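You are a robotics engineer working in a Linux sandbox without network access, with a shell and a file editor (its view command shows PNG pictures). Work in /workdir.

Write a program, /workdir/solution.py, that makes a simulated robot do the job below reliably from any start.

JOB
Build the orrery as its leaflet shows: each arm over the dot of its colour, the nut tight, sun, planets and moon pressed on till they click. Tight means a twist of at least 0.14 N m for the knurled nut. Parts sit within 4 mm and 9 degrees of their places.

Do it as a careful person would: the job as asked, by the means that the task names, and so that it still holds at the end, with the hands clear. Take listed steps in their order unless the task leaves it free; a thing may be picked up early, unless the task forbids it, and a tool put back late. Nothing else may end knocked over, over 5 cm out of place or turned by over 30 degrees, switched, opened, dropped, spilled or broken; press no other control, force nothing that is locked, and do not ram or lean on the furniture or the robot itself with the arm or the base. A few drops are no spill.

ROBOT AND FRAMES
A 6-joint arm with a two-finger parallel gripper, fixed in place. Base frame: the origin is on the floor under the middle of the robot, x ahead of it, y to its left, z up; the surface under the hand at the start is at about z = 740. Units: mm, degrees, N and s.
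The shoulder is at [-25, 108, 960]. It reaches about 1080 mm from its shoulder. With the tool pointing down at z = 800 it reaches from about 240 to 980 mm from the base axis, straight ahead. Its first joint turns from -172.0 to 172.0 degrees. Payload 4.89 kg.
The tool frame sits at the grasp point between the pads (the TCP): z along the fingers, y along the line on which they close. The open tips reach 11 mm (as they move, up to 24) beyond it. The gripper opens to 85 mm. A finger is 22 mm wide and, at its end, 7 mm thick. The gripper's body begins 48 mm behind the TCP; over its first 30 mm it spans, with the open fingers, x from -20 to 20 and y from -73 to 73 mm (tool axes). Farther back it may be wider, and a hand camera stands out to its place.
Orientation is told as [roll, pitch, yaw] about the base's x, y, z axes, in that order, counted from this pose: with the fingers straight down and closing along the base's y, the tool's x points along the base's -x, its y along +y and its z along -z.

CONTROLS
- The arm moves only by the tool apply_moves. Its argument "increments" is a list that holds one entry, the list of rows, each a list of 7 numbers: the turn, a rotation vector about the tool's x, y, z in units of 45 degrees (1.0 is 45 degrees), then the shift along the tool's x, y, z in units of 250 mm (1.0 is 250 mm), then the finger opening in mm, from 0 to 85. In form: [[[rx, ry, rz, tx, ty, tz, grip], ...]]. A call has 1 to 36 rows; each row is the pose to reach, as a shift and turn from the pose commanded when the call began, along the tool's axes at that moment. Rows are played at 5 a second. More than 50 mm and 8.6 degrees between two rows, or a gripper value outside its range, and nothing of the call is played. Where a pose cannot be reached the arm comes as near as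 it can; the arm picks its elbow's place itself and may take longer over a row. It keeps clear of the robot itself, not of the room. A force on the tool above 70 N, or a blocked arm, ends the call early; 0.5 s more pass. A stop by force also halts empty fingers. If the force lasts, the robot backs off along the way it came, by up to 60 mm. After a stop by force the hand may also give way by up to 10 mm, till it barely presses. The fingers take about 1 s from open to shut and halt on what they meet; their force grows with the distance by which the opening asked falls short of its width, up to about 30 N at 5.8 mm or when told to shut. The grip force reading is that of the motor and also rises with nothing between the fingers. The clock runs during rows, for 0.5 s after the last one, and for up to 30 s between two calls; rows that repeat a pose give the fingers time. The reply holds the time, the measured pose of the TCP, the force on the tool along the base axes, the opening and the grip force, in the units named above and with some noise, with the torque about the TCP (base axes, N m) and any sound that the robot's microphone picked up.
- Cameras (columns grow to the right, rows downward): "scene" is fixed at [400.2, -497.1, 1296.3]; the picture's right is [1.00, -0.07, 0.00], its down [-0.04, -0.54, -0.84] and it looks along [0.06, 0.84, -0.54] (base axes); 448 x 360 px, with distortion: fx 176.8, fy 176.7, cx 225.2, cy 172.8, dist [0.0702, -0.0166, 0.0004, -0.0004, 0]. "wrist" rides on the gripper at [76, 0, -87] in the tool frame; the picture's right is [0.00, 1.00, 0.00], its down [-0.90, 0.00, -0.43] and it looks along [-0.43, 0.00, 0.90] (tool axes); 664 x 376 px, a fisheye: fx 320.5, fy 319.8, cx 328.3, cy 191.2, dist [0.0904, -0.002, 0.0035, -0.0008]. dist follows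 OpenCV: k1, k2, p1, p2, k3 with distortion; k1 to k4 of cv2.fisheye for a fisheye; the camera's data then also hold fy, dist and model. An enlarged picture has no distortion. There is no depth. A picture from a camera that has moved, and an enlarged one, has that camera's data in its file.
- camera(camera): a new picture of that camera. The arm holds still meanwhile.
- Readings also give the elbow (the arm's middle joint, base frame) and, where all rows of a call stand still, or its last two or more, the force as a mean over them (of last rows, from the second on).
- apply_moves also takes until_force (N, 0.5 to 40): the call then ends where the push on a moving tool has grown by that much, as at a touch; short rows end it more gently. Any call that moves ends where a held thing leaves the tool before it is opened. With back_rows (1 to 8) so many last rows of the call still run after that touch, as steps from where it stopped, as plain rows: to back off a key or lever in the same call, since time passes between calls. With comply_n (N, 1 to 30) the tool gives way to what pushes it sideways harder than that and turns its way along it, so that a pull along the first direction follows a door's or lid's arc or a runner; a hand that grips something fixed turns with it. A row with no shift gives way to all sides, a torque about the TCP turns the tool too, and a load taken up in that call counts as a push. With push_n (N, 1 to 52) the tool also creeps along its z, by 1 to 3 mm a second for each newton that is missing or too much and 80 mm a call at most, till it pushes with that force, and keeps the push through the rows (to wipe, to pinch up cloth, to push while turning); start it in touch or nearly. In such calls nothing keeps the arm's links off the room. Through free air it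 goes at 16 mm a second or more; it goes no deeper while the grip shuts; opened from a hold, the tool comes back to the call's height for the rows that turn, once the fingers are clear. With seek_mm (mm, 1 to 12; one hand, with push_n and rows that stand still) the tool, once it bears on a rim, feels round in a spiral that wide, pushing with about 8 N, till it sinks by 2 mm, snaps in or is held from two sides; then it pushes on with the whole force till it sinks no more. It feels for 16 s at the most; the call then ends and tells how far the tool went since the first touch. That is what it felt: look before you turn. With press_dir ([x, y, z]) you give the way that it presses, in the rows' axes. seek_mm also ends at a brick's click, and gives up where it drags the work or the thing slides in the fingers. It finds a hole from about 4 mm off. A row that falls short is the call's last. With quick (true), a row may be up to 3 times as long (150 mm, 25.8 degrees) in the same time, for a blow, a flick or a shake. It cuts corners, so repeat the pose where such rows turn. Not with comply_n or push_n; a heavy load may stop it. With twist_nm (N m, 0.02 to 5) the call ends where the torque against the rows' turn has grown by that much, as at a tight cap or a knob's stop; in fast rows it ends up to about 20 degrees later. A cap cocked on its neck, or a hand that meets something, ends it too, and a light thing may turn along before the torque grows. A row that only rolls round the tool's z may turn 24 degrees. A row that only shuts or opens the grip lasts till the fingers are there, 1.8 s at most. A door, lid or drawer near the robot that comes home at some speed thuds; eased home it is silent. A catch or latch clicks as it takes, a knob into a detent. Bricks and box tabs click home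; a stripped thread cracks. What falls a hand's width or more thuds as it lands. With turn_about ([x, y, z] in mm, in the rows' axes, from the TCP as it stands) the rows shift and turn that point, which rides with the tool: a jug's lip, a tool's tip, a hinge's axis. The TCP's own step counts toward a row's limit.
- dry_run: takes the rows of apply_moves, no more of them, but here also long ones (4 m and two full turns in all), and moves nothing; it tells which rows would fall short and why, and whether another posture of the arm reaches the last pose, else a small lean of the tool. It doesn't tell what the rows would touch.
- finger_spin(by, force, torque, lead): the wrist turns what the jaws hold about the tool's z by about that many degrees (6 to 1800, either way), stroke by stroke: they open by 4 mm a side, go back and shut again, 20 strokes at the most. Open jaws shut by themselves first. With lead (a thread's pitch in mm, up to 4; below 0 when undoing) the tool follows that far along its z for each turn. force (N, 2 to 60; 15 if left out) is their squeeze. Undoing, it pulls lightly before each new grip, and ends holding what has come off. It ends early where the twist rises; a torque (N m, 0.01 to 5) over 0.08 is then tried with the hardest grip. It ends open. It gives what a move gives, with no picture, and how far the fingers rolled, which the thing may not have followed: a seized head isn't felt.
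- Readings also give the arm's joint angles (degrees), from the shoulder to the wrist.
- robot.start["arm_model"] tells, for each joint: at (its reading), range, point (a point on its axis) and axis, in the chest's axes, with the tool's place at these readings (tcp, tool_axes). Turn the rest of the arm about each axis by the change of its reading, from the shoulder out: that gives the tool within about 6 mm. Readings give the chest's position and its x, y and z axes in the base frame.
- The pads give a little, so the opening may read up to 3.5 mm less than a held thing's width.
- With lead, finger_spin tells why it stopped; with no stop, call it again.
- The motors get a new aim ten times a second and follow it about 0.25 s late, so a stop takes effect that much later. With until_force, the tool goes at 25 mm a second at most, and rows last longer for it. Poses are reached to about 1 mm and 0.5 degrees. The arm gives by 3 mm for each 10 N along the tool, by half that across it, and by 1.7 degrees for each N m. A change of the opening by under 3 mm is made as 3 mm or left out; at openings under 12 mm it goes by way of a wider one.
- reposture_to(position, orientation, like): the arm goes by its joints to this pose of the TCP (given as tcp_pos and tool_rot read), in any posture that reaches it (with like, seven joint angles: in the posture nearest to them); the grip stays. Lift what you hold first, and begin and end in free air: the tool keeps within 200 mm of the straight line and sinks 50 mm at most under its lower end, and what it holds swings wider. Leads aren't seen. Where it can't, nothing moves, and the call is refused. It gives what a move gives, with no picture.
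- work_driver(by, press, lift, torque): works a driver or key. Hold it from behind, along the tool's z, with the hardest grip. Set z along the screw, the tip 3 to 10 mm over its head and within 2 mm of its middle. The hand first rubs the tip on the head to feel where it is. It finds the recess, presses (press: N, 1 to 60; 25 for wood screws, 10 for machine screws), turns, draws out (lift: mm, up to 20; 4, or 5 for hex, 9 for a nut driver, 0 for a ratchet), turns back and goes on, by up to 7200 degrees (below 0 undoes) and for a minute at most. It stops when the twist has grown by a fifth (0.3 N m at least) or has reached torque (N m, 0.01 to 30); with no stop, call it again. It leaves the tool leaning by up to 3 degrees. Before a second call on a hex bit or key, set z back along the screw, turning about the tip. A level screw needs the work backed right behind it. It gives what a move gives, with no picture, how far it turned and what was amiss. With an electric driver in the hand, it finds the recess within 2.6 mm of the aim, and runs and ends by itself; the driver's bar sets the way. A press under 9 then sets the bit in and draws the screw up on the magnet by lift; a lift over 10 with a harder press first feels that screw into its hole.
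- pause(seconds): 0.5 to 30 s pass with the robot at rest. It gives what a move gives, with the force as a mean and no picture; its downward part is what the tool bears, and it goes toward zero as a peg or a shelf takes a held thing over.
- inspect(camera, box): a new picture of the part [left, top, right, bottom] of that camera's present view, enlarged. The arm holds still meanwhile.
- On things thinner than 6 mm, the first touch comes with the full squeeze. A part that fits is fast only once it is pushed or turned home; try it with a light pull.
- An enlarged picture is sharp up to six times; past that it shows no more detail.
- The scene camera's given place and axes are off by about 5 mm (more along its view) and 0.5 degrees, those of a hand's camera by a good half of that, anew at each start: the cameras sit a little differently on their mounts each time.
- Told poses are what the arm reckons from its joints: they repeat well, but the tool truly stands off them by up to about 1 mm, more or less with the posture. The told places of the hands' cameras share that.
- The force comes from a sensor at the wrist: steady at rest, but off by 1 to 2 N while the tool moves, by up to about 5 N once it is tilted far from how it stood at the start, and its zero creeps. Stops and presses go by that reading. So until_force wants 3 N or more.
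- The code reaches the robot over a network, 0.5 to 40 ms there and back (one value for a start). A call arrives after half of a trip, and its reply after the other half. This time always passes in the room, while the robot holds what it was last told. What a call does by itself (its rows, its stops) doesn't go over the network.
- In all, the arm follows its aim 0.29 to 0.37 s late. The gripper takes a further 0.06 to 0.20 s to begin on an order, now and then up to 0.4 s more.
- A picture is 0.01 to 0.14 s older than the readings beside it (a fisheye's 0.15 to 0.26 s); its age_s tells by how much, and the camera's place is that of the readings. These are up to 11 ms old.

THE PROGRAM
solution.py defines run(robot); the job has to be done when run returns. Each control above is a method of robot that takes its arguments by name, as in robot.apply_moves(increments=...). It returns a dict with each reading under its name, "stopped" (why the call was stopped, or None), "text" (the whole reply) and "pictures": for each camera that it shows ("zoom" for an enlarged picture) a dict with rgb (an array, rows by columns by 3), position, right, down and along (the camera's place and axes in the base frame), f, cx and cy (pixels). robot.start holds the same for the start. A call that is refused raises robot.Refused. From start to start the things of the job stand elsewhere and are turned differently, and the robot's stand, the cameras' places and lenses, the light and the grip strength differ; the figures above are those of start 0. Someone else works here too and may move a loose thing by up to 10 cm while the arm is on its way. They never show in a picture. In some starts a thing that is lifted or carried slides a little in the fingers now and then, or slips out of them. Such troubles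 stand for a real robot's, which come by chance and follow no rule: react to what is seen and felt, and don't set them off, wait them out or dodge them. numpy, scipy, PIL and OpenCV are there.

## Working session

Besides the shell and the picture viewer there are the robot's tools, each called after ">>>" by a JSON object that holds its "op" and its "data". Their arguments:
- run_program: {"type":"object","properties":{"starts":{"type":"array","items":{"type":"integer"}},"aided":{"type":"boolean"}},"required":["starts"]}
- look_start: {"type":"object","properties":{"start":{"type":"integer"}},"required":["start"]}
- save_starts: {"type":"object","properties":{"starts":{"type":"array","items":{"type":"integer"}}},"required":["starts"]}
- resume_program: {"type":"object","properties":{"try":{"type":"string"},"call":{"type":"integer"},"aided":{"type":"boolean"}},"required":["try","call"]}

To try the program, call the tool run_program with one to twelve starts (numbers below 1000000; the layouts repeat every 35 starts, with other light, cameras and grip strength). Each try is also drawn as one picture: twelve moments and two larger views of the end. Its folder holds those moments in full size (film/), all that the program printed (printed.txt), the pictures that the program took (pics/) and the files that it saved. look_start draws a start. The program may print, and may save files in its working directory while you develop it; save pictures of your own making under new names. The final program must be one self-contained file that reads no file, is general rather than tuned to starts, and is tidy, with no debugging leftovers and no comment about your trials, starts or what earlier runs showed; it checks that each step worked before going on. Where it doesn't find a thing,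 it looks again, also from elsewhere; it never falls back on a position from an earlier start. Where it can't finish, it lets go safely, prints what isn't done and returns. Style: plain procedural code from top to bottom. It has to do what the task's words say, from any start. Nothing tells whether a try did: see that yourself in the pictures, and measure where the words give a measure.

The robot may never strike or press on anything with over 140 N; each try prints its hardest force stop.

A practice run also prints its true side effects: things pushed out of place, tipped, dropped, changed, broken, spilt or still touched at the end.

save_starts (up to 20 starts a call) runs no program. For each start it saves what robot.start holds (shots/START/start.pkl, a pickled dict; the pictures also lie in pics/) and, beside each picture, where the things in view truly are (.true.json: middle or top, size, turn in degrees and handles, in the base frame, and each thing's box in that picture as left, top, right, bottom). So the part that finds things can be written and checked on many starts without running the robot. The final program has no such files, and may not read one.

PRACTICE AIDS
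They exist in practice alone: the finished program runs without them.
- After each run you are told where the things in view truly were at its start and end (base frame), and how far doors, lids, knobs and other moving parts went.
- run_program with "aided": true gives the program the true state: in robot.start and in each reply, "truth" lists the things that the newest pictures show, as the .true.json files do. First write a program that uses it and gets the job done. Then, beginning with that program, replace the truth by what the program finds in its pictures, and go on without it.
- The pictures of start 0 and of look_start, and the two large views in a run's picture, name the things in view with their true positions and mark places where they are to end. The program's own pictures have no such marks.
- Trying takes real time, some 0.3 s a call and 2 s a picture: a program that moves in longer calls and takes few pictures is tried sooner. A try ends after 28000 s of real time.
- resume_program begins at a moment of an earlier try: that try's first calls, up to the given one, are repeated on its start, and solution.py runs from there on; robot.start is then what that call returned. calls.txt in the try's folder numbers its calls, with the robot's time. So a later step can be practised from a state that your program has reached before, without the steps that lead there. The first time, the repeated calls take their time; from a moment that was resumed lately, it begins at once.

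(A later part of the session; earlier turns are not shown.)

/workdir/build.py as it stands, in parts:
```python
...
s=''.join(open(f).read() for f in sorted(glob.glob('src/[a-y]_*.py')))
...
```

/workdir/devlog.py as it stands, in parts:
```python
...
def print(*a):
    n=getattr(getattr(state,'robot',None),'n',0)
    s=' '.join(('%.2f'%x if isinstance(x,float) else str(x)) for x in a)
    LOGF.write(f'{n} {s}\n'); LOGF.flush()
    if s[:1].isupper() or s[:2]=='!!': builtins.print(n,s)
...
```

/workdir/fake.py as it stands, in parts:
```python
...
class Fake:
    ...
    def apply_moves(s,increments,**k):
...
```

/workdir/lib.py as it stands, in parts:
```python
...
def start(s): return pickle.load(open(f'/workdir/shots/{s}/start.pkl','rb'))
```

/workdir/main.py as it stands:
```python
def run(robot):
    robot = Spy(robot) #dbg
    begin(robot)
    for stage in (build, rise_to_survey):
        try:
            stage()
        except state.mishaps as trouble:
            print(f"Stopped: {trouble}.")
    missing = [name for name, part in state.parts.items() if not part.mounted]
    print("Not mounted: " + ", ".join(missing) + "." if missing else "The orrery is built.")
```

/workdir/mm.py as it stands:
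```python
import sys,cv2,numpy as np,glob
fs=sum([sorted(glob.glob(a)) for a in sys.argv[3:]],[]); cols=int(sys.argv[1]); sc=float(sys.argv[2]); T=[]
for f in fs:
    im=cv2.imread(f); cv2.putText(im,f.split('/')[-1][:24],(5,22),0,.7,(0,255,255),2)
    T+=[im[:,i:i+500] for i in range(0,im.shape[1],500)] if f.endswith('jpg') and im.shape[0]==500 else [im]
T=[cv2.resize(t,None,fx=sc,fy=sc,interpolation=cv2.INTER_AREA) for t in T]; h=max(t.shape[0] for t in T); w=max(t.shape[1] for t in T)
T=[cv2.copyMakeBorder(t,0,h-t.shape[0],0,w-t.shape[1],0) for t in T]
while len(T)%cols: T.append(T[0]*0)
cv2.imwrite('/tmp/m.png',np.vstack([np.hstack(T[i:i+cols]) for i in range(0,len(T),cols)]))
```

>>> {"op": "run_program", "data": {"starts": [107,109,111,113,115,117,119,121]}}

```text
start 107: the program ran to its end; ended at 1881 s after 735 calls; force stops 0; side effects: none; picture: runs/044_start107/film.png
truly, at the start (base frame, mm): orrery base middle [615.0, 311.0, 812.0], turned -45.0 degrees; gear wheel middle [684.0, 187.0, 745.0], turned -33.0 degrees; purple arm middle [540.0, 120.0, 786.0], turned -14.0 degrees; orange arm middle [406.0, 564.0, 780.0], turned 28.0 degrees; red arm middle [370.0, 382.0, 774.0], turned 31.0 degrees; blue arm middle [484.0, 413.0, 768.0], turned -43.0 degrees; green arm middle [580.0, 510.0, 762.0], turned -168.0 degrees; black arm middle [444.0, 212.0, 756.0], turned -173.0 degrees; purple planet middle [948.0, 185.0, 755.0], turned -55.0 degrees; orange planet middle [760.0, 120.0, 765.0], turned -127.0 degrees; red planet middle [737.0, 285.0, 747.0], turned -10.0 degrees; blue planet middle [677.0, 433.0, 749.0], turned 93.0 degrees; white moon middle [751.0, 344.0, 746.0], turned -71.0 degrees; green planet middle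 [817.0, 295.0, 748.0], turned -50.0 degrees; knurled nut middle [578.0, -50.0, 746.0], turned -119.0 degrees; yellow sun middle [688.0, 180.0, 765.0], turned 127.0 degrees
truly, at the end (base frame, mm): orrery base middle [615.0, 311.0, 812.0], turned -45.0 degrees; gear wheel middle [615.0, 311.0, 785.0], turned 74.0 degrees; purple arm middle [636.0, 378.0, 835.0], turned 74.0 degrees; orange arm middle [658.0, 268.0, 841.0], turned -46.0 degrees; red arm middle [568.0, 298.0, 850.0], turned -165.0 degrees; blue arm middle [669.0, 324.0, 852.0], turned 14.0 degrees; green arm middle [593.0, 335.0, 860.0], turned 134.0 degrees; black arm middle [608.0, 288.0, 866.0], turned -108.0 degrees; purple planet middle [657.0, 448.0, 888.0], turned 144.0 degrees; orange planet middle [703.0, 224.0, 891.0], turned -102.0 degrees; red planet middle [519.0, 285.0, 890.0], turned 53.0 degrees; blue planet middle [699.0, 331.0, 886.0], turned -161.0 degrees; white moon middle [730.0, 339.0, 881.0], turned 86.0 degrees; green planet middle [568.0, 360.0, 889.0], turned 86.0 degrees; black planet middle [599.0, 262.0, 886.0], turned 5.0 degrees; knurled nut middle [615.0, 311.0, 869.0], turned -123.0 degrees
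Sun: it is hemmed in, so others go first.
Orange planet: it is hemmed in, so others go first.
Moon: the moon is no longer in the fingers.
Moon: the hand met something on its way down.
Blue planet: the blue planet is no longer in the fingers.
The orrery is built.

start 109: the program ran to its end; ended at 1919 s after 749 calls; force stops 0; side effects: none; picture: runs/044_start109/film.png
truly, at the start (base frame, mm): orrery base middle [719.0, 260.0, 812.0], turned 48.0 degrees; gear wheel middle [753.0, -107.0, 745.0], turned -80.0 degrees; purple arm middle [543.0, 168.0, 786.0], turned -71.0 degrees; orange arm middle [449.0, 410.0, 780.0], turned 49.0 degrees; red arm middle [619.0, 345.0, 774.0], turned -147.0 degrees; blue arm middle [455.0, 308.0, 768.0], turned -115.0 degrees; green arm middle [608.0, 459.0, 762.0], turned 171.0 degrees; black arm middle [529.0, 32.0, 756.0], turned 127.0 degrees; purple planet middle [841.0, 82.0, 767.0], turned 148.0 degrees; orange planet middle [742.0, 37.0, 753.0], turned 159.0 degrees; blue planet middle [806.0, 367.0, 749.0], turned -6.0 degrees; white moon middle [850.0, 307.0, 746.0], turned 37.0 degrees; black planet middle [833.0, 209.0, 746.0], turned 8.0 degrees; knurled nut middle [655.0, 115.0, 746.0], turned 72.0 degrees; yellow sun middle [1043.0, 87.0, 756.0], turned 45.0 degrees; green candle middle [262.0, 403.0, 795.0], turned -45.0 degrees
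truly, at the end (base frame, mm): orrery base middle [719.0, 260.0, 812.0], turned 48.0 degrees; gear wheel middle [719.0, 260.0, 785.0], turned 108.0 degrees; purple arm middle [651.0, 276.0, 835.0], turned 167.0 degrees; orange arm middle [760.0, 305.0, 841.0], turned 47.0 degrees; red arm middle [734.0, 213.0, 850.0], turned -73.0 degrees; blue arm middle [704.0, 313.0, 852.0], turned 107.0 degrees; green arm middle [697.0, 236.0, 860.0], turned -133.0 degrees; black arm middle [743.0, 253.0, 866.0], turned -16.0 degrees; purple planet middle [580.0, 293.0, 887.0], turned -135.0 degrees; orange planet middle [802.0, 352.0, 891.0], turned -8.0 degrees; red planet middle [750.0, 165.0, 890.0], turned 6.0 degrees; blue planet middle [695.0, 342.0, 886.0], turned -151.0 degrees; white moon middle [686.0, 373.0, 881.0], turned -57.0 degrees; green planet middle [673.0, 210.0, 889.0], turned 93.0 degrees; black planet middle [769.0, 246.0, 886.0], turned 8.0 degrees; knurled nut middle [719.0, 260.0, 869.0], turned -75.0 degrees
Gear: the fingers did not close on the gear.
Moon: the moon is not on its pin.
The orrery is built.

start 111: the program ran to its end; ended at 1835 s after 692 calls; force stops 0; side effects: none; picture: runs/044_start111/film.png
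truly, at the start (base frame, mm): orrery base middle [754.0, 292.0, 812.0], turned 49.0 degrees; gear wheel middle [1027.0, 13.0, 745.0], turned -169.0 degrees; purple arm middle [496.0, 282.0, 786.0], turned -134.0 degrees; orange arm middle [439.0, 408.0, 780.0], turned 49.0 degrees; red arm middle [439.0, 492.0, 774.0], turned 51.0 degrees; blue arm middle [519.0, 389.0, 768.0], turned 48.0 degrees; green arm middle [610.0, 376.0, 762.0], turned 62.0 degrees; black arm middle [574.0, 82.0, 756.0], turned -99.0 degrees; purple planet middle [795.0, 149.0, 755.0], turned -152.0 degrees; orange planet middle [802.0, -70.0, 753.0], turned 74.0 degrees; blue planet middle [923.0, 247.0, 749.0], turned -138.0 degrees; green planet middle [882.0, 216.0, 748.0], turned 111.0 degrees; black planet middle [567.0, 268.0, 746.0], turned -157.0 degrees; knurled nut middle [678.0, 431.0, 746.0], turned -152.0 degrees; yellow sun middle [1011.0, 64.0, 756.0], turned -123.0 degrees; green candle middle [262.0, 403.0, 795.0], turned -45.0 degrees
truly, at the end (base frame, mm): orrery base middle [692.0, 327.0, 812.0], turned 47.0 degrees; gear wheel middle [692.0, 327.0, 785.0], turned -131.0 degrees; purple arm middle [624.0, 345.0, 835.0], turned 166.0 degrees; orange arm middle [733.0, 371.0, 841.0], turned 47.0 degrees; red arm middle [706.0, 280.0, 850.0], turned -73.0 degrees; blue arm middle [677.0, 380.0, 852.0], turned 105.0 degrees; green arm middle [669.0, 303.0, 860.0], turned -134.0 degrees; black arm middle [715.0, 320.0, 866.0], turned -17.0 degrees; purple planet middle [553.0, 364.0, 888.0], turned 88.0 degrees; orange planet middle [775.0, 418.0, 891.0], turned 147.0 degrees; red planet middle [721.0, 231.0, 890.0], turned 25.0 degrees; blue planet middle [669.0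, 410.0, 886.0], turned 36.0 degrees; white moon middle [661.0, 440.0, 881.0], turned 134.0 degrees; green planet middle [644.0, 278.0, 889.0], turned -130.0 degrees; black planet middle [742.0, 312.0, 886.0], turned 62.0 degrees; knurled nut middle [692.0, 327.0, 869.0], turned 144.0 degrees
Blue planet: the blue planet is no longer in the fingers.
Moon: the moon is no longer in the fingers.
Black planet: the black planet is no longer in the fingers.
Moon: the moon is no longer in the fingers.
Blue arm: the blue arm is no longer in the fingers.
The orrery is built.

start 113: the program ran to its end; ended at 1706 s after 660 calls; force stops 0; side effects: none; picture: runs/044_start113/film.png
truly, at the start (base frame, mm): orrery base middle [706.0, 74.0, 812.0], turned -86.0 degrees; gear wheel middle [562.0, -94.0, 745.0], turned -105.0 degrees; purple arm middle [496.0, 195.0, 786.0], turned 95.0 degrees; orange arm middle [748.0, 379.0, 780.0], turned 2.0 degrees; red arm middle [701.0, 439.0, 774.0], turned -6.0 degrees; blue arm middle [782.0, 312.0, 768.0], turned 17.0 degrees; green arm middle [734.0, 206.0, 762.0], turned -25.0 degrees; black arm middle [552.0, 6.0, 756.0], turned -176.0 degrees; purple planet middle [611.0, -72.0, 755.0], turned -177.0 degrees; orange planet middle [718.0, -154.0, 765.0], turned 26.0 degrees; red planet middle [765.0, -83.0, 747.0], turned 75.0 degrees; blue planet middle [569.0, -225.0, 749.0], turned 166.0 degrees; white moon middle [889.0, -118.0, 746.0], turned -19.0 degrees; black planet middle [828.0, -27.0, 746.0], turned 86.0 degrees; knurled nut middle [782.0, -45.0, 746.0], turned 20.0 degrees; yellow sun middle [891.0, -168.0, 755.0], turned 162.0 degrees
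truly, at the end (base frame, mm): orrery base middle [706.0, 73.0, 812.0], turned -86.0 degrees; gear wheel middle [707.0, 74.0, 785.0], turned -146.0 degrees; purple arm middle [765.0, 112.0, 835.0], turned 34.0 degrees; orange arm middle [711.0, 13.0, 841.0], turned -86.0 degrees; red arm middle [662.0, 94.0, 850.0], turned 154.0 degrees; blue arm middle [756.0, 48.0, 852.0], turned -27.0 degrees; green arm middle [705.0, 106.0, 860.0], turned 94.0 degrees; black arm middle [685.0, 60.0, 866.0], turned -148.0 degrees; purple planet middle [826.0, 152.0, 888.0], turned -98.0 degrees; orange planet middle [717.0, -50.0, 891.0], turned 142.0 degrees; red planet middle [616.0, 116.0, 890.0], turned 21.0 degrees; blue planet middle [783.0, 34.0, 886.0], turned -93.0 degrees; white moon middle [811.0, 20.0, 881.0], turned 46.0 degrees; green planet middle [702.0, 141.0, 889.0], turned -114.0 degrees; black planet middle [662.0, 46.0, 886.0], turned 6.0 degrees; knurled nut middle [706.0, 73.0, 869.0], turned -22.0 degrees
Red planet: it is hemmed in, so others go first.
Moon: the fingers did not close on the moon.
The orrery is built.

start 115: the program ran to its end; ended at 1604 s after 617 calls; force stops 0; side effects: none; picture: runs/044_start115/film.png
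truly, at the start (base frame, mm): orrery base middle [696.0, 334.0, 812.0], turned -51.0 degrees; gear wheel middle [628.0, 68.0, 745.0], turned 108.0 degrees; purple arm middle [689.0, 522.0, 786.0], turned -150.0 degrees; orange arm middle [451.0, 460.0, 780.0], turned 31.0 degrees; red arm middle [372.0, 308.0, 774.0], turned -131.0 degrees; blue arm middle [505.0, 393.0, 768.0], turned 65.0 degrees; green arm middle [605.0, 580.0, 762.0], turned -32.0 degrees; black arm middle [817.0, 399.0, 756.0], turned -66.0 degrees; purple planet middle [848.0, 284.0, 755.0], turned -8.0 degrees; orange planet middle [790.0, 248.0, 753.0], turned 49.0 degrees; blue planet middle [554.0, 189.0, 749.0], turned -100.0 degrees; white moon middle [586.0, 71.0, 751.0], turned 97.0 degrees; green planet middle [623.0, 190.0, 748.0], turned -87.0 degrees; black planet middle [1002.0, 183.0, 746.0], turned -72.0 degrees; knurled nut middle [542.0, 221.0, 746.0], turned -5.0 degrees; yellow sun middle [788.0, 87.0, 768.0], turned 146.0 degrees
truly, at the end (base frame, mm): orrery base middle [696.0, 334.0, 812.0], turned -51.0 degrees; gear wheel middle [696.0, 334.0, 785.0], turned -113.0 degrees; purple arm middle [724.0, 399.0, 835.0], turned 67.0 degrees; orange arm middle [734.0, 287.0, 841.0], turned -52.0 degrees; red arm middle [647.0, 326.0, 850.0], turned -171.0 degrees; blue arm middle [751.0, 342.0, 852.0], turned 8.0 degrees; green arm middle [675.0, 360.0, 860.0], turned 129.0 degrees; black arm middle [686.0, 312.0, 866.0], turned -113.0 degrees; purple planet middle [754.0, 465.0, 888.0], turned -151.0 degrees; orange planet middle [774.0, 238.0, 891.0], turned 65.0 degrees; red planet middle [597.0, 318.0, 889.0], turned 0.0 degrees; blue planet middle [781.0, 346.0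, 886.0], turned -164.0 degrees; white moon middle [812.0, 351.0, 881.0], turned -25.0 degrees; green planet middle [653.0, 387.0, 889.0], turned 14.0 degrees; black planet middle [675.0, 287.0, 886.0], turned -52.0 degrees; knurled nut middle [696.0, 334.0, 869.0], turned -76.0 degrees
Red planet: it is hemmed in, so others go first.
The orrery is built.

start 117: the program ran to its end; ended at 1795 s after 686 calls; force stops 0; side effects: none; picture: runs/044_start117/film.png
truly, at the start (base frame, mm): orrery base middle [721.0, 205.0, 812.0], turned -45.0 degrees; gear wheel middle [594.0, 25.0, 745.0], turned 41.0 degrees; purple arm middle [594.0, 320.0, 786.0], turned 50.0 degrees; orange arm middle [664.0, 471.0, 780.0], turned -7.0 degrees; red arm middle [525.0, 533.0, 774.0], turned 2.0 degrees; blue arm middle [533.0, 361.0, 768.0], turned 33.0 degrees; green arm middle [620.0, 141.0, 762.0], turned 123.0 degrees; black arm middle [500.0, 168.0, 756.0], turned 166.0 degrees; purple planet middle [855.0, 5.0, 767.0], turned -49.0 degrees; orange planet middle [671.0, 63.0, 753.0], turned -40.0 degrees; red planet middle [648.0, 276.0, 747.0], turned -58.0 degrees; blue planet middle [881.0, 104.0, 761.0], turned -51.0 degrees; white moon middle [712.0, 365.0, 746.0], turned 167.0 degrees; green planet middle [602.0, 7.0, 757.0], turned 116.0 degrees; black planet middle [847.0, -97.0, 746.0], turned -114.0 degrees; yellow sun middle [1012.0, 51.0, 756.0], turned -28.0 degrees
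truly, at the end (base frame, mm): orrery base middle [721.0, 205.0, 812.0], turned -45.0 degrees; gear wheel middle [721.0, 205.0, 785.0], turned -103.0 degrees; purple arm middle [741.0, 273.0, 835.0], turned 74.0 degrees; orange arm middle [765.0, 163.0, 841.0], turned -45.0 degrees; red arm middle [674.0, 192.0, 850.0], turned -165.0 degrees; blue arm middle [775.0, 218.0, 852.0], turned 14.0 degrees; green arm middle [699.0, 229.0, 861.0], turned 134.0 degrees; black arm middle [714.0, 182.0, 866.0], turned -108.0 degrees; purple planet middle [762.0, 343.0, 888.0], turned -70.0 degrees; orange planet middle [810.0, 118.0, 890.0], turned 60.0 degrees; red planet middle [625.0, 179.0, 890.0], turned 92.0 degrees; blue planet middle [805.0, 225.0, 886.0], turned -133.0 degrees; white moon middle [836.0, 233.0, 881.0], turned -108.0 degrees; green planet middle [674.0, 254.0, 889.0], turned -136.0 degrees; black planet middle [705.0, 156.0, 886.0], turned 37.0 degrees; knurled nut middle [721.0, 205.0, 869.0], turned 111.0 degrees
Purple planet: it is hemmed in, so others go first.
Blue planet: it is hemmed in, so others go first.
Green arm: the green arm is no longer in the fingers.
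The orrery is built.

start 119: the program ran to its end; ended at 1712 s after 658 calls; force stops 0; side effects: none; picture: runs/044_start119/film.png
truly, at the start (base frame, mm): orrery base middle [644.0, 357.0, 812.0], turned -45.0 degrees; gear wheel middle [669.0, 197.0, 745.0], turned -26.0 degrees; purple arm middle [535.0, 158.0, 786.0], turned -44.0 degrees; orange arm middle [511.0, 580.0, 780.0], turned 31.0 degrees; red arm middle [420.0, 598.0, 774.0], turned 52.0 degrees; blue arm middle [489.0, 449.0, 768.0], turned 51.0 degrees; green arm middle [576.0, 461.0, 762.0], turned 45.0 degrees; black arm middle [483.0, 307.0, 756.0], turned -70.0 degrees; purple planet middle [761.0, 259.0, 755.0], turned -108.0 degrees; orange planet middle [826.0, 394.0, 753.0], turned -158.0 degrees; blue planet middle [698.0, 457.0, 749.0], turned 54.0 degrees; white moon middle [788.0, 356.0, 746.0], turned -39.0 degrees; green planet middle [905.0, 159.0, 748.0], turned -5.0 degrees; black planet middle [948.0, 172.0, 746.0], turned 83.0 degrees; knurled nut middle [585.0, 557.0, 746.0], turned -128.0 degrees; yellow sun middle [814.0, 306.0, 756.0], turned 95.0 degrees
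truly, at the end (base frame, mm): orrery base middle [644.0, 356.0, 812.0], turned -45.0 degrees; gear wheel middle [644.0, 356.0, 785.0], turned -41.0 degrees; purple arm middle [664.0, 424.0, 835.0], turned 74.0 degrees; orange arm middle [687.0, 313.0, 841.0], turned -46.0 degrees; red arm middle [597.0, 344.0, 850.0], turned -166.0 degrees; blue arm middle [698.0, 369.0, 852.0], turned 14.0 degrees; green arm middle [622.0, 380.0, 860.0], turned 134.0 degrees; black arm middle [637.0, 333.0, 866.0], turned -108.0 degrees; purple planet middle [686.0, 494.0, 888.0], turned 132.0 degrees; orange planet middle [731.0, 268.0, 891.0], turned -64.0 degrees; red planet middle [547.0, 331.0, 890.0], turned -128.0 degrees; blue planet middle [728.0, 376.0, 886.0], turned -86.0 degrees; white moon middle [759.0, 384.0, 881.0], turned 21.0 degrees; green planet middle [597.0, 406.0, 889.0], turned 178.0 degrees; black planet middle [628.0, 307.0, 886.0], turned 125.0 degrees; knurled nut middle [644.0, 356.0, 869.0], turned -151.0 degrees
Sun: it is hemmed in, so others go first.
Red planet: the fingers did not close on the red planet.
The orrery is built.

start 121: the program ran to its end; ended at 1546 s after 606 calls; force stops 0; side effects: none; picture: runs/044_start121/film.png
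truly, at the start (base frame, mm): orrery base middle [650.0, 347.0, 812.0], turned -45.0 degrees; gear wheel middle [556.0, 158.0, 745.0], turned 146.0 degrees; purple arm middle [379.0, 356.0, 786.0], turned 113.0 degrees; orange arm middle [451.0, 650.0, 780.0], turned 2.0 degrees; red arm middle [291.0, 443.0, 774.0], turned -145.0 degrees; blue arm middle [451.0, 505.0, 768.0], turned 41.0 degrees; green arm middle [550.0, 276.0, 762.0], turned 148.0 degrees; black arm middle [584.0, 518.0, 756.0], turned 104.0 degrees; purple planet middle [937.0, 151.0, 755.0], turned 92.0 degrees; orange planet middle [786.0, 326.0, 753.0], turned -29.0 degrees; red planet middle [666.0, 188.0, 747.0], turned 95.0 degrees; blue planet middle [718.0, 449.0, 749.0], turned 16.0 degrees; white moon middle [704.0, 109.0, 746.0], turned -147.0 degrees; green planet middle [735.0, 480.0, 748.0], turned 93.0 degrees; black planet middle [987.0, 234.0, 746.0], turned -47.0 degrees; knurled nut middle [625.0, 89.0, 746.0], turned 134.0 degrees
truly, at the end (base frame, mm): orrery base middle [650.0, 347.0, 812.0], turned -45.0 degrees; gear wheel middle [650.0, 346.0, 785.0], turned -163.0 degrees; purple arm middle [670.0, 414.0, 835.0], turned 74.0 degrees; orange arm middle [694.0, 304.0, 841.0], turned -45.0 degrees; red arm middle [603.0, 334.0, 850.0], turned -165.0 degrees; blue arm middle [705.0, 360.0, 852.0], turned 14.0 degrees; green arm middle [628.0, 370.0, 860.0], turned 135.0 degrees; black arm middle [644.0, 323.0, 866.0], turned -106.0 degrees; purple planet middle [691.0, 484.0, 887.0], turned -68.0 degrees; orange planet middle [739.0, 261.0, 891.0], turned -60.0 degrees; red planet middle [554.0, 320.0, 890.0], turned 129.0 degrees; blue planet middle [734.0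, 367.0, 886.0], turned 161.0 degrees; white moon middle [765.0, 375.0, 881.0], turned 22.0 degrees; green planet middle [603.0, 395.0, 889.0], turned -71.0 degrees; black planet middle [637.0, 296.0, 886.0], turned -165.0 degrees; knurled nut middle [650.0, 347.0, 869.0], turned 135.0 degrees
The orrery is built.
```

```bash
cd /workdir && cat > ends.py <<'E'
import cv2,numpy as np,sys,glob
T=[]
for f in sorted(glob.glob(f'runs/{sys.argv[1]}_start*/film.png')):
    im=cv2.imread(f)[620:900,780:1140].copy()
    cv2.putText(im,f.split('start')[1].split('/')[0],(5,22),0,.7,(0,255,255),2)
    T.append(im)
while len(T)%4: T.append(T[0]*0)
cv2.imwrite('/tmp/m.png',np.vstack([np.hstack(T[i:i+4]) for i in range(0,len(T),4)]))
E
python ends.py 044; cat align.py; python align.py runs/044_start109 500 640
```

```text
import sys,glob
d=sys.argv[1]; lo,hi=map(int,sys.argv[2:4])
pics=[f for f in sorted(glob.glob(d+'/pics/*.png')) if '/000_' not in f]
i=0; on=False
for l in open(d+'/calls.txt'):
    w=l.split(); tag=''
    if w[-1] in('inspect','camera'):
        tag=pics[i].split('/')[-1]; i+=1; k=int(tag[:3]); on=lo<=k<=hi
    if on: print(l.strip(),tag)
452 1246.1 s inspect 505_zoom.png
453 1249.6 s apply_moves 
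454 1249.7 s inspect 507_zoom.png
455 1256.7 s apply_moves 
456 1263.7 s apply_moves 
457 1265.2 s apply_moves 
458 1266.9 s apply_moves 
459 1270.4 s apply_moves 
460 1270.5 s inspect 513_zoom.png
461 1274.0 s apply_moves 
462 1274.0 s inspect 515_zoom.png
463 1276.8 s apply_moves 
464 1276.9 s inspect 517_zoom.png
465 1278.7 s apply_moves 
466 1280.6 s apply_moves 
467 1282.5 s apply_moves 
468 1288.0 s apply_moves 
469 1290.3 s apply_moves 
470 1291.7 s apply_moves 
471 1293.0 s apply_moves 
472 1294.2 s apply_moves 
473 1296.0 s apply_moves 
474 1298.1 s apply_moves 
475 1300.0 s apply_moves 
476 1301.9 s apply_moves 
477 1308.0 s apply_moves 
478 1310.3 s apply_moves 
479 1313.5 s apply_moves 
480 1313.5 s inspect 534_zoom.png
481 1317.1 s apply_moves 
482 1317.1 s inspect 536_zoom.png
483 1320.7 s apply_moves 
484 1327.8 s apply_moves 
485 1329.5 s apply_moves 
486 1331.2 s apply_moves 
487 1337.0 s apply_moves 
488 1337.0 s inspect 542_zoom.png
489 1340.6 s apply_moves 
490 1340.6 s inspect 544_zoom.png
491 1343.5 s apply_moves 
492 1343.6 s inspect 546_zoom.png
493 1345.6 s apply_moves 
494 1347.5 s apply_moves 
495 1349.4 s apply_moves 
496 1354.9 s apply_moves 
497 1357.2 s apply_moves 
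498 1358.7 s apply_moves 
499 1360.0 s apply_moves 
500 1361.7 s apply_moves 
501 1363.4 s apply_moves 
502 1366.3 s apply_moves 
503 1367.6 s apply_moves 
504 1369.3 s apply_moves 
505 1371.3 s apply_moves 
506 1374.1 s apply_moves 
507 1374.1 s inspect 561_zoom.png
508 1376.9 s apply_moves 
509 1379.6 s apply_moves 
510 1379.7 s inspect 565_zoom.png
511 1381.8 s apply_moves 
512 1381.8 s inspect 567_zoom.png
513 1385.4 s apply_moves 
514 1385.4 s inspect 569_zoom.png
515 1390.8 s apply_moves 
516 1390.8 s inspect 571_zoom.png
517 1398.8 s apply_moves 
518 1400.1 s apply_moves 
519 1400.1 s inspect 574_zoom.png
520 1405.7 s apply_moves 
521 1407.4 s apply_moves 
522 1407.4 s inspect 577_zoom.png
523 1410.0 s apply_moves 
524 1410.0 s inspect 579_zoom.png
525 1414.8 s apply_moves 
526 1416.5 s apply_moves 
527 1416.5 s inspect 582_zoom.png
528 1419.0 s apply_moves 
529 1419.1 s inspect 584_zoom.png
530 1424.1 s apply_moves 
531 1427.8 s apply_moves 
532 1427.9 s camera 587_wrist.png
533 1427.9 s inspect 588_zoom.png
534 1430.0 s apply_moves 
535 1430.1 s camera 590_wrist.png
536 1430.1 s inspect 591_zoom.png
537 1432.2 s apply_moves 
538 1432.3 s camera 593_wrist.png
539 1432.3 s inspect 594_zoom.png
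540 1434.4 s apply_moves 
541 1434.5 s camera 596_wrist.png
542 1434.5 s inspect 597_zoom.png
543 1436.6 s apply_moves 
544 1436.7 s camera 599_wrist.png
545 1436.7 s inspect 600_zoom.png
546 1442.4 s apply_moves 
547 1442.5 s camera 602_wrist.png
548 1442.5 s inspect 603_zoom.png
549 1444.6 s apply_moves 
550 1444.7 s camera 605_wrist.png
551 1444.7 s inspect 606_zoom.png
552 1446.8 s apply_moves 
553 1446.8 s camera 608_wrist.png
554 1446.9 s inspect 609_zoom.png
555 1449.0 s apply_moves 
556 1449.0 s camera 611_wrist.png
557 1449.1 s inspect 612_zoom.png
558 1451.2 s apply_moves 
559 1451.2 s camera 615_wrist.png
560 1451.3 s inspect 616_zoom.png
561 1464.9 s apply_moves 
562 1468.0 s apply_moves 
563 1469.7 s apply_moves 
564 1469.7 s inspect 620_zoom.png
565 1473.3 s apply_moves 
566 1473.3 s inspect 622_zoom.png
567 1482.8 s apply_moves 
568 1484.1 s apply_moves 
569 1491.5 s apply_moves 
570 1493.0 s apply_moves 
571 1494.7 s apply_moves 
572 1500.2 s apply_moves 
573 1506.7 s apply_moves 
574 1506.8 s inspect 630_zoom.png
575 1508.8 s apply_moves 
576 1511.4 s apply_moves 
577 1512.7 s apply_moves 
578 1516.5 s apply_moves 
579 1516.5 s inspect 635_zoom.png
580 1520.1 s apply_moves 
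581 1520.1 s inspect 637_zoom.png
582 1526.2 s apply_moves 
583 1533.2 s apply_moves 
584 1534.9 s apply_moves 
585 1536.6 s apply_moves 
586 1540.6 s apply_moves 
```

View /tmp/m.png

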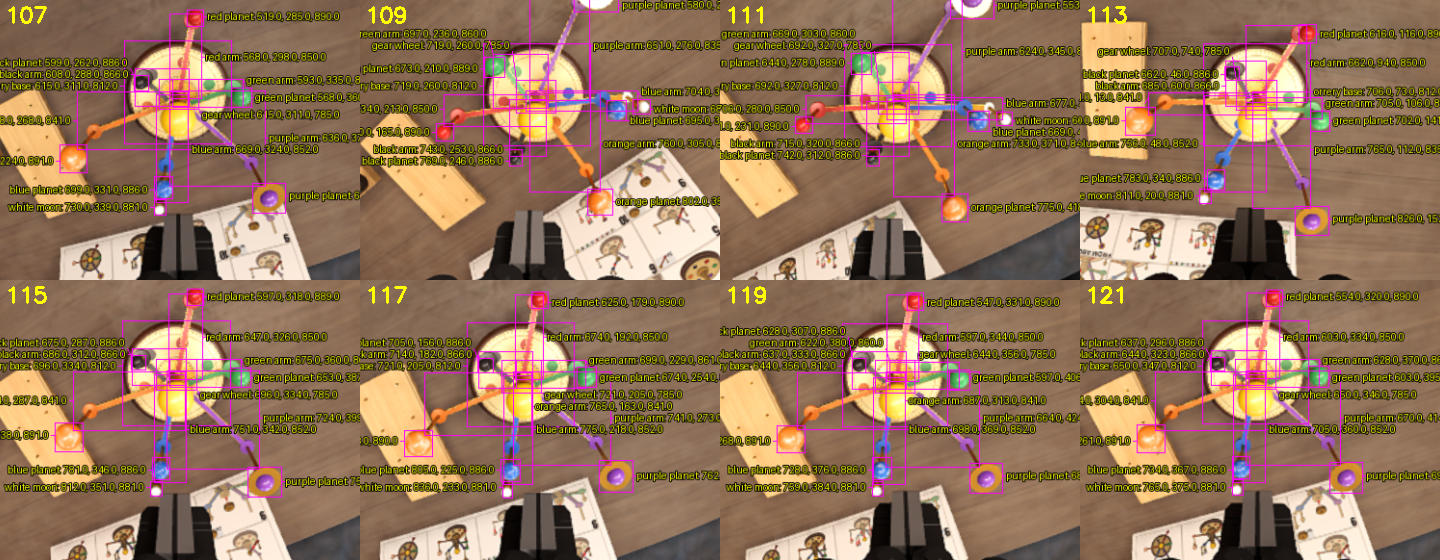

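```bash
cd /workdir && python mm.py 4 0.6 runs/044_start109/pics/{534,536,542,544,546,561,565,567,569,571,620,622}_zoom.png; python -c "
import cv2;print(cv2.imread('/tmp/m.png').shape)"
```

```text
(1194, 1592, 3)
```

View /tmp/m.png

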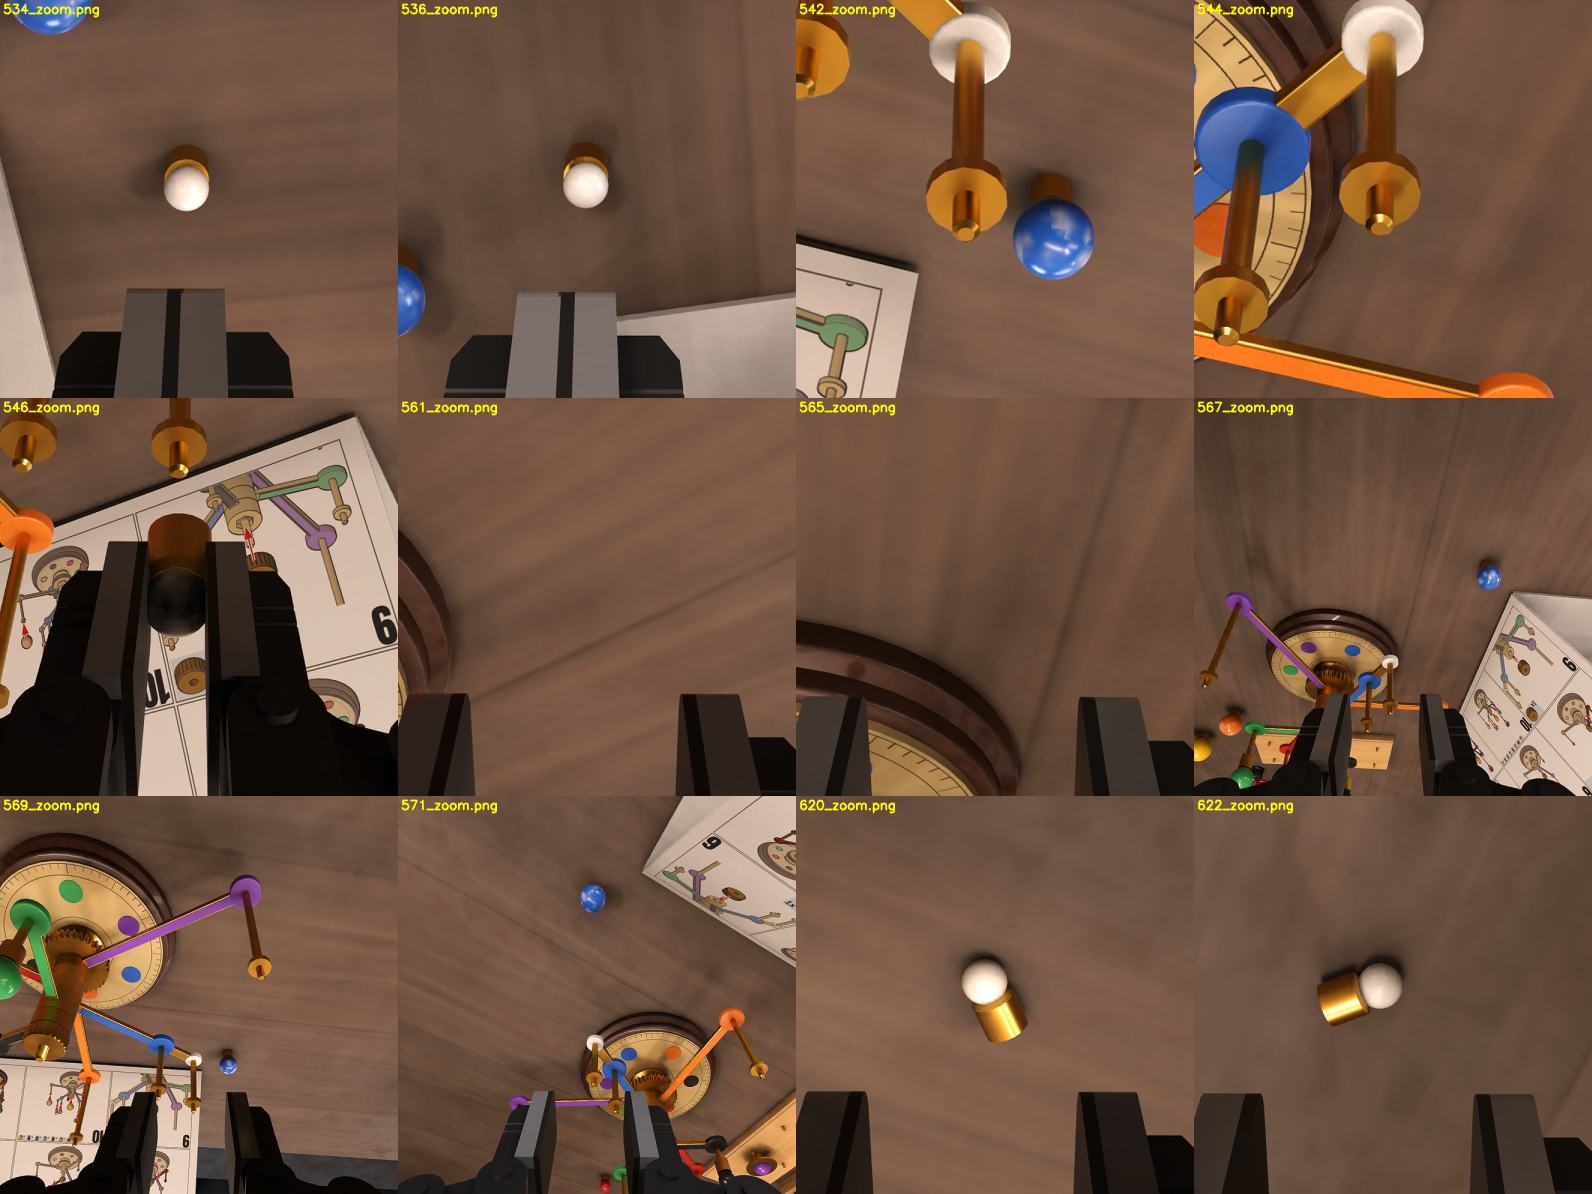

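```bash
cd /workdir && cat > solution.py <<'E'
import numpy as np
def show(tag, r):
    things = r.get('truth', {})
    things = things['things'] if isinstance(things, dict) and 'things' in things else things
    print(tag, r['tcp_pos'], r['tool_rot'], r['ft_force'], r['grip_width'], r.get('heard'), r['stopped'],
          [(t['name'], t.get('centre'), t.get('tilt')) for t in things or [] if t['name'] in ('white moon', 'blue arm', 'orrery base')])
def run(robot):
    show('start', robot.start)
    w = robot.start['grip_width']
    show('held', robot.inspect(camera='wrist', box=[268, 130, 388, 250]))
    show('open', robot.apply_moves(increments=[[[0, 0, 0, 0, 0, 0, w + 12]] * 2]))
    show('opened', robot.inspect(camera='wrist', box=[268, 130, 388, 250]))
    show('up', robot.apply_moves(increments=[[[0, 0, 0, 0, 0, -25 / 250, w + 12]] * 3]))
    show('above', robot.inspect(camera='wrist', box=[268, 110, 388, 230]))
E
```

```text
(no output)
```

>>> {"op": "resume_program", "data": {"try": "044_start109", "call": 497, "aided": true}}

```text
start 109: the program crashed; ended at 1357 s after 1 calls; force stops 0; side effects: orr moon is still touched; picture: runs/045_start109/film.png
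truly, at the start (base frame, mm): orrery base middle [719.0, 260.0, 812.0], turned 48.0 degrees; gear wheel middle [753.0, -107.0, 745.0], turned -80.0 degrees; purple arm middle [543.0, 168.0, 786.0], turned -71.0 degrees; orange arm middle [449.0, 410.0, 780.0], turned 49.0 degrees; red arm middle [619.0, 345.0, 774.0], turned -147.0 degrees; blue arm middle [455.0, 308.0, 768.0], turned -115.0 degrees; green arm middle [608.0, 459.0, 762.0], turned 171.0 degrees; black arm middle [529.0, 32.0, 756.0], turned 127.0 degrees; purple planet middle [841.0, 82.0, 767.0], turned 148.0 degrees; orange planet middle [742.0, 37.0, 753.0], turned 159.0 degrees; blue planet middle [806.0, 367.0, 749.0], turned -6.0 degrees; white moon middle [850.0, 307.0, 746.0], turned 37.0 degrees; black planet middle [833.0, 209.0, 746.0], turned 8.0 degrees; knurled nut middle [655.0, 115.0, 746.0], turned 72.0 degrees; yellow sun middle [1043.0, 87.0, 756.0], turned 45.0 degrees; green candle middle [262.0, 403.0, 795.0], turned -45.0 degrees
truly, at the end (base frame, mm): orrery base middle [719.0, 260.0, 812.0], turned 48.0 degrees; gear wheel middle [720.0, 260.0, 785.0], turned 108.0 degrees; purple arm middle [651.0, 275.0, 836.0], turned 168.0 degrees; orange arm middle [760.0, 305.0, 842.0], turned 48.0 degrees; red arm middle [735.0, 213.0, 849.0], turned -72.0 degrees; blue arm middle [703.0, 313.0, 852.0], turned 107.0 degrees; green arm middle [698.0, 236.0, 861.0], turned -131.0 degrees; black arm middle [743.0, 255.0, 866.0], turned -13.0 degrees; purple planet middle [841.0, 82.0, 767.0], turned 148.0 degrees; orange planet middle [719.0, 68.0, 759.0], turned 114.0 degrees; red planet middle [622.0, 67.0, 753.0], turned 166.0 degrees; blue planet middle [707.0, 464.0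, 755.0], turned 33.0 degrees; white moon middle [681.0, 370.0, 887.0], turned 138.0 degrees; green planet middle [674.0, 209.0, 889.0], turned 94.0 degrees; black planet middle [770.0, 249.0, 886.0], turned 11.0 degrees; knurled nut middle [719.0, 260.0, 869.0], turned -76.0 degrees
start [674.3, 368.1, 909.1] [-1.1, -21.1, 20.5] [-0.7, -0.5, 1.5] 11.6 None None [('orrery base', [719.0, 260.0, 812.0], 0), ('blue arm', [703.0, 313.0, 852.0], 3), ('white moon', [681.0, 370.0, 887.0], 6)]
Traceback (most recent call last):
  File "solution.py", line 10, in run
    show('held', robot.inspect(camera='wrist', box=[268, 130, 388, 250]))
    ~~~~^^^^^^^^^^^^^^^^^^^^^^^^^^^^^^^^^^^^^^^^^^^^^^^^^^^^^^^^^^^^^^^^^
  File "solution.py", line 5, in show
    print(tag, r['tcp_pos'], r['tool_rot'], r['ft_force'], r['grip_width'], r.get('heard'), r['stopped'],
               ~^^^^^^^^^^^
KeyError: 'tcp_pos'
```

```bash
cd /workdir && cp /tmp/final_043.py solution.py; d=$(ls -d runs/045*); ls $d/pics | tail -8; python mm.py 3 0.7 $(ls $d/pics/*zoom.png | tail -3)
```

```text
553_zoom.json
553_zoom.png
```

View /tmp/m.png

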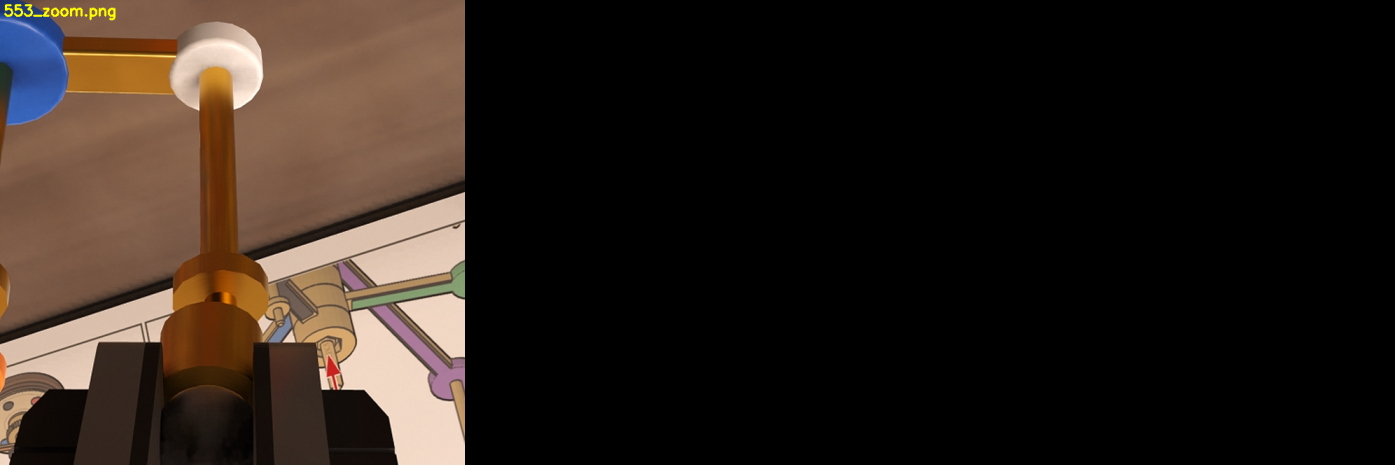

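```bash
cd /workdir && cat build.py; cat m_back.py; cat runs/042_start73/solution.py | tail -30; cat runs/042_start73/printed.txt; python - <<'E'
import re,glob,numpy as np,collections
D=collections.defaultdict(list)
for f in sorted(glob.glob('runs/02[5-8]*/log.txt')):
    name=None; seq={}
    for l in open(f):
        m=re.search(r'mount plan (\D+?) [\d.]',l)
        if m: name=m.group(1); seq={}
        m=re.search(r'\d+ (on pin|rocked|eased) \[\s*(\S+)\s+(\S+)\s+(\S+?)\s*\] \[\s*(\S+)\s+(\S+)\s+(\S+?)\s*\]',l)
        if m:
            seq[m.group(1)]=[float(x) for x in m.groups()[1:]]
            if m.group(1)=='eased': D[name].append((f[5:-8],seq))
for k,v in D.items():
    print(k)
    for tag in ('on pin','rocked','eased'):
        print('  %-7s'%tag,' '.join('%4.1f'%-s[tag][2] for _,s in v))
    print('  aside  ',' '.join('%4.1f'%np.hypot(*s['eased'][:2]) for _,s in v))
E
```

```text
"""build.py [final|main.py]: src/[a-y]_*.py (+ devlog) + main.py -> solution.py"""
import sys,glob
final=sys.argv[1:]==['final']
s=''.join(open(f).read() for f in sorted(glob.glob('src/[a-y]_*.py')))
if not final: s+=open('devlog.py').read()
s+=open(sys.argv[1] if sys.argv[1:] and not final else 'main.py').read()
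if final: s=''.join(l for l in s.splitlines(True) if not l.rstrip().endswith('#dbg'))
open('solution.py','w').write(s)
def run(robot):
    global reachable
    robot = Spy(robot)
    begin(robot)
    find_base(); survey()
    strict = reachable
    for keep_loose in (True, False):
        reachable = lambda p, R, slack=6: posture(p, R).slack > slack
        state.grip = 28
        try:
            approach(np.array([461.3, 173.4, 800.0]), tool_frame(-148.6, 46.6))
        except Trouble as t:
            print('In:', t, state.p)
        print('At', state.p)
        if not keep_loose: reachable = strict
        for k in range(3):
            try:
                look_at(np.array([619.0, 155, 750]), 50, count=1)
                print('Out', state.p)
                break
            except Trouble as t:
                print('Out:', t, state.p)
        rise_to_survey()
def run(robot):
    print(robot.start.get('stopped'), robot.start['text'])
stopped in row 7: the force on the tool changed by as much as was asked; the commanded pose now lies on the row's line, as far along as the tool got time_s: 1503.1
tcp_pos: [748.8, 330.0, 878.4]
tool_rot: [-0.2, 44.9, 79.6]
ft_force: [0.3, 1.7, -1.5]
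wrist_torque: [-0.27, 0.1, -0.03]
grip_width: 36.7
gripper_force: 0.1
joint angles: [25.9, 65.7, 0.0, 29.3, 64.7, 124.8, -44.0]
elbow: [405.1, 175.9, 1135.0]
joints allow a turn about the tool's z of: [220.0, -130.0]
chest position: [0.2, -0.0, 959.9]
chest axes: [[1.0, 0.0, 0.0], [0.0, 1.0, 0.0], [0.0, 0.0, 1.0]]
stopped in row 7: the force on the tool changed by as much as was asked; the commanded pose now lies on the row's line, as far along as the tool got
black planet
  on pin   9.8  5.8  8.4  5.3  8.1  7.3  9.0  5.2  3.4  9.6  9.5  9.5  8.2  7.4  4.1  9.2  7.8  9.4  9.1  7.9  6.4  4.2
  rocked  11.1 12.4  9.3 11.4  9.1 10.2 10.7 11.1  9.2 10.4 10.6 11.6 11.7  9.8 11.6 10.8 11.7 11.5 10.4 10.7 12.2 11.0
  eased   10.6 11.9  8.8 11.0  8.6  9.6 10.4 10.8  8.4 10.0 10.2 11.2 11.2  9.3 11.2 10.3 11.3 11.2 10.0 10.3 11.1 10.4
  aside    0.7  0.3  0.5  1.1  0.4  0.4  0.5  0.2  0.4  0.5  0.5  0.6  0.2  1.2  0.3  0.5  0.7  0.3  1.0  0.3  0.6  0.8
green planet
  on pin  11.1  6.2  3.1  8.3  8.8 10.3  8.0  9.4  4.8  3.1 10.0 10.0  4.8  7.9  5.0  5.0  9.3  6.1 10.8  8.0  8.8  9.1  6.5
  rocked  13.1 12.0  3.9  8.8 10.8 12.5 11.4 11.9 11.1 10.1 11.3 12.5 10.9  8.8 11.0 11.2 11.4 13.0 13.0 12.0 12.0 12.1 13.1
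  eased   12.7 11.4  3.3  7.8 10.4 11.7 10.8 11.3  9.9  8.5 10.6 11.7  9.9  8.0 10.1 10.1 10.8 11.9 12.4 10.7 11.2 11.3 12.4
  aside    0.4  0.0  0.9  0.6  0.7  0.6  0.8  0.3  0.5  0.4  0.4  0.6  0.5  0.7  0.9  0.9  0.5  0.3  0.6  0.6  0.3  0.5  0.5
moon
  on pin  10.2  6.8 10.6  9.1 11.5  7.8  7.3  7.9  6.6  3.3  7.3  8.7  8.4  6.7  9.5  4.2 10.8  9.1  4.3  7.7
  rocked  14.6 15.7 15.1 16.0 14.4  9.9 14.6 16.4 14.5 12.5 15.3 13.2 12.6 14.0 12.9 14.0 15.9 13.4 13.7 14.9
  eased   12.7 12.8 13.6 14.3 13.1  8.4 13.3 14.6 12.8  9.4 13.1 11.6 11.8 12.4 11.4 12.6 14.4 11.9 11.8 13.1
  aside    0.7  0.2  1.1  0.5  0.6  0.5  0.8  0.6  0.6  0.1  0.6  0.5  0.9  0.8  0.5  0.4  1.2  0.7  1.0  1.2
blue planet
  on pin   5.0  4.7  9.1  3.6  9.1  8.0  7.1  6.6  7.6  6.8  7.9  3.8  7.3  4.7  3.7  3.9  5.0  8.5  4.4  8.5  4.7
  rocked  10.7 11.2  9.9  8.7 10.2 10.3 10.8  9.5 10.2  9.7  9.4  9.2  9.1 10.1  9.5  9.8 10.8  9.9 10.6  9.7 11.6
  eased    9.8 10.0  9.0  7.8  9.2  9.2  9.4  8.7  9.2  8.7  8.5  8.1  8.5  9.5  8.2  9.0  9.6  9.1  8.5  8.5  9.7
  aside    0.7  0.6  1.1  0.6  0.5  0.4  0.6  0.5  1.3  0.8  0.7  0.6  0.5  0.4  0.5  0.4  1.0  0.5  0.4  0.3  0.5
red planet
  on pin   8.6  4.6  9.1  7.9  9.7  8.0  6.6  5.5  3.1  6.8  9.8  7.0  3.8  7.7  7.2  9.2  5.6  9.3  5.8  8.1  9.3  6.0
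  rocked  14.1 15.6 13.3 13.7 14.4 15.4 15.1 14.1  9.2 13.8 14.7 12.1 10.4 14.5 16.8 14.5 17.3 14.8 14.4 12.9 14.9 15.6
  eased   12.0 14.0 11.3 12.4 13.0 13.8 13.9 12.8  7.8 12.5 12.3 10.6  8.8 13.3 14.6 13.0 16.1 14.2 12.7 10.9 12.7 15.2
  aside    0.6  1.3  1.3  0.8  0.5  0.9  1.0  0.7  0.2  1.0  0.9  0.7  0.5  0.8  0.6  0.6  0.4  1.2  1.2  0.7  1.4  0.2
orange planet
  on pin  10.0  6.2 10.0  7.9 10.2  8.9  8.5  6.0  5.3 10.9  6.8  7.8  9.3  5.9  5.3  5.9  9.2  4.4  6.8  7.7  8.4  8.2  3.7
  rocked  13.8 13.2 13.1 12.9 12.9 13.8 13.4 13.8  9.9 13.4 13.4 12.5 12.7 12.0 11.8 12.7 11.7 13.7 14.4 13.1 13.0 11.8 13.4
  eased   12.3 10.8 11.3 11.0 11.4 11.8 12.1 11.7  8.0 12.2 11.6 10.1 10.7 10.4 10.8 11.2 10.6 11.5 12.6 11.2 11.4 10.0 11.4
  aside    1.3  1.1  1.3  1.4  1.6  1.4  1.3  0.3  0.3  1.3  1.5  1.1  1.1  1.3  1.3  1.1  0.9  0.3  1.2  1.1  1.2  0.6  0.2
purple planet
  on pin   9.3  7.8  9.7  8.3 10.0  8.3  8.2  5.8  5.2  5.8  8.5  4.0  5.3  8.2  4.4  8.6  5.3  5.0  5.1  6.3  7.2  8.1
  rocked  13.4 11.3 13.2 12.6 12.9 12.4 12.4 12.2  9.5 13.5 15.9  6.9 11.1 11.9  7.4 11.6 12.4 12.1 12.3 12.1 10.4 13.9
  eased   11.6  9.3 11.2 10.0 10.7 10.4 10.4 10.1  7.7 11.5 14.8  5.6  9.7 10.1  5.1  9.6 10.5 10.2 11.6 10.6  7.9 11.5
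  aside    1.2  0.6  1.5  0.9  1.7  1.3  0.7  1.2  0.7  1.7  0.0  1.0  1.1  1.1  1.4  1.3  1.1  1.0  0.4  1.5  0.6  0.6
sun
  on pin   9.0  4.3  9.0  7.2  8.6  9.2  9.4  5.3  4.7  9.0  8.5  6.1  9.4  9.2  4.7  8.9  4.5  8.5  9.6  8.9  9.5  4.2
  rocked  10.4 10.1  9.1 10.2  8.7 10.5  9.7  9.7  8.7  9.2  8.7  9.2  9.9  9.9 11.0  9.0 10.9 11.3 10.0  9.6  9.7 10.6
  eased   10.3  9.9  9.0 10.0  8.5 10.4  9.6  9.6  8.4  9.1  8.6  9.0  9.8  9.8 10.9  8.9 10.7 11.1 10.0  9.4  9.6 10.4
  aside    0.5  0.1  0.4  0.4  0.4  0.5  0.5  0.2  0.3  0.6  0.4  0.3  0.4  0.4  0.6  0.9  0.6  0.0  0.4  0.5  0.6  0.2
```

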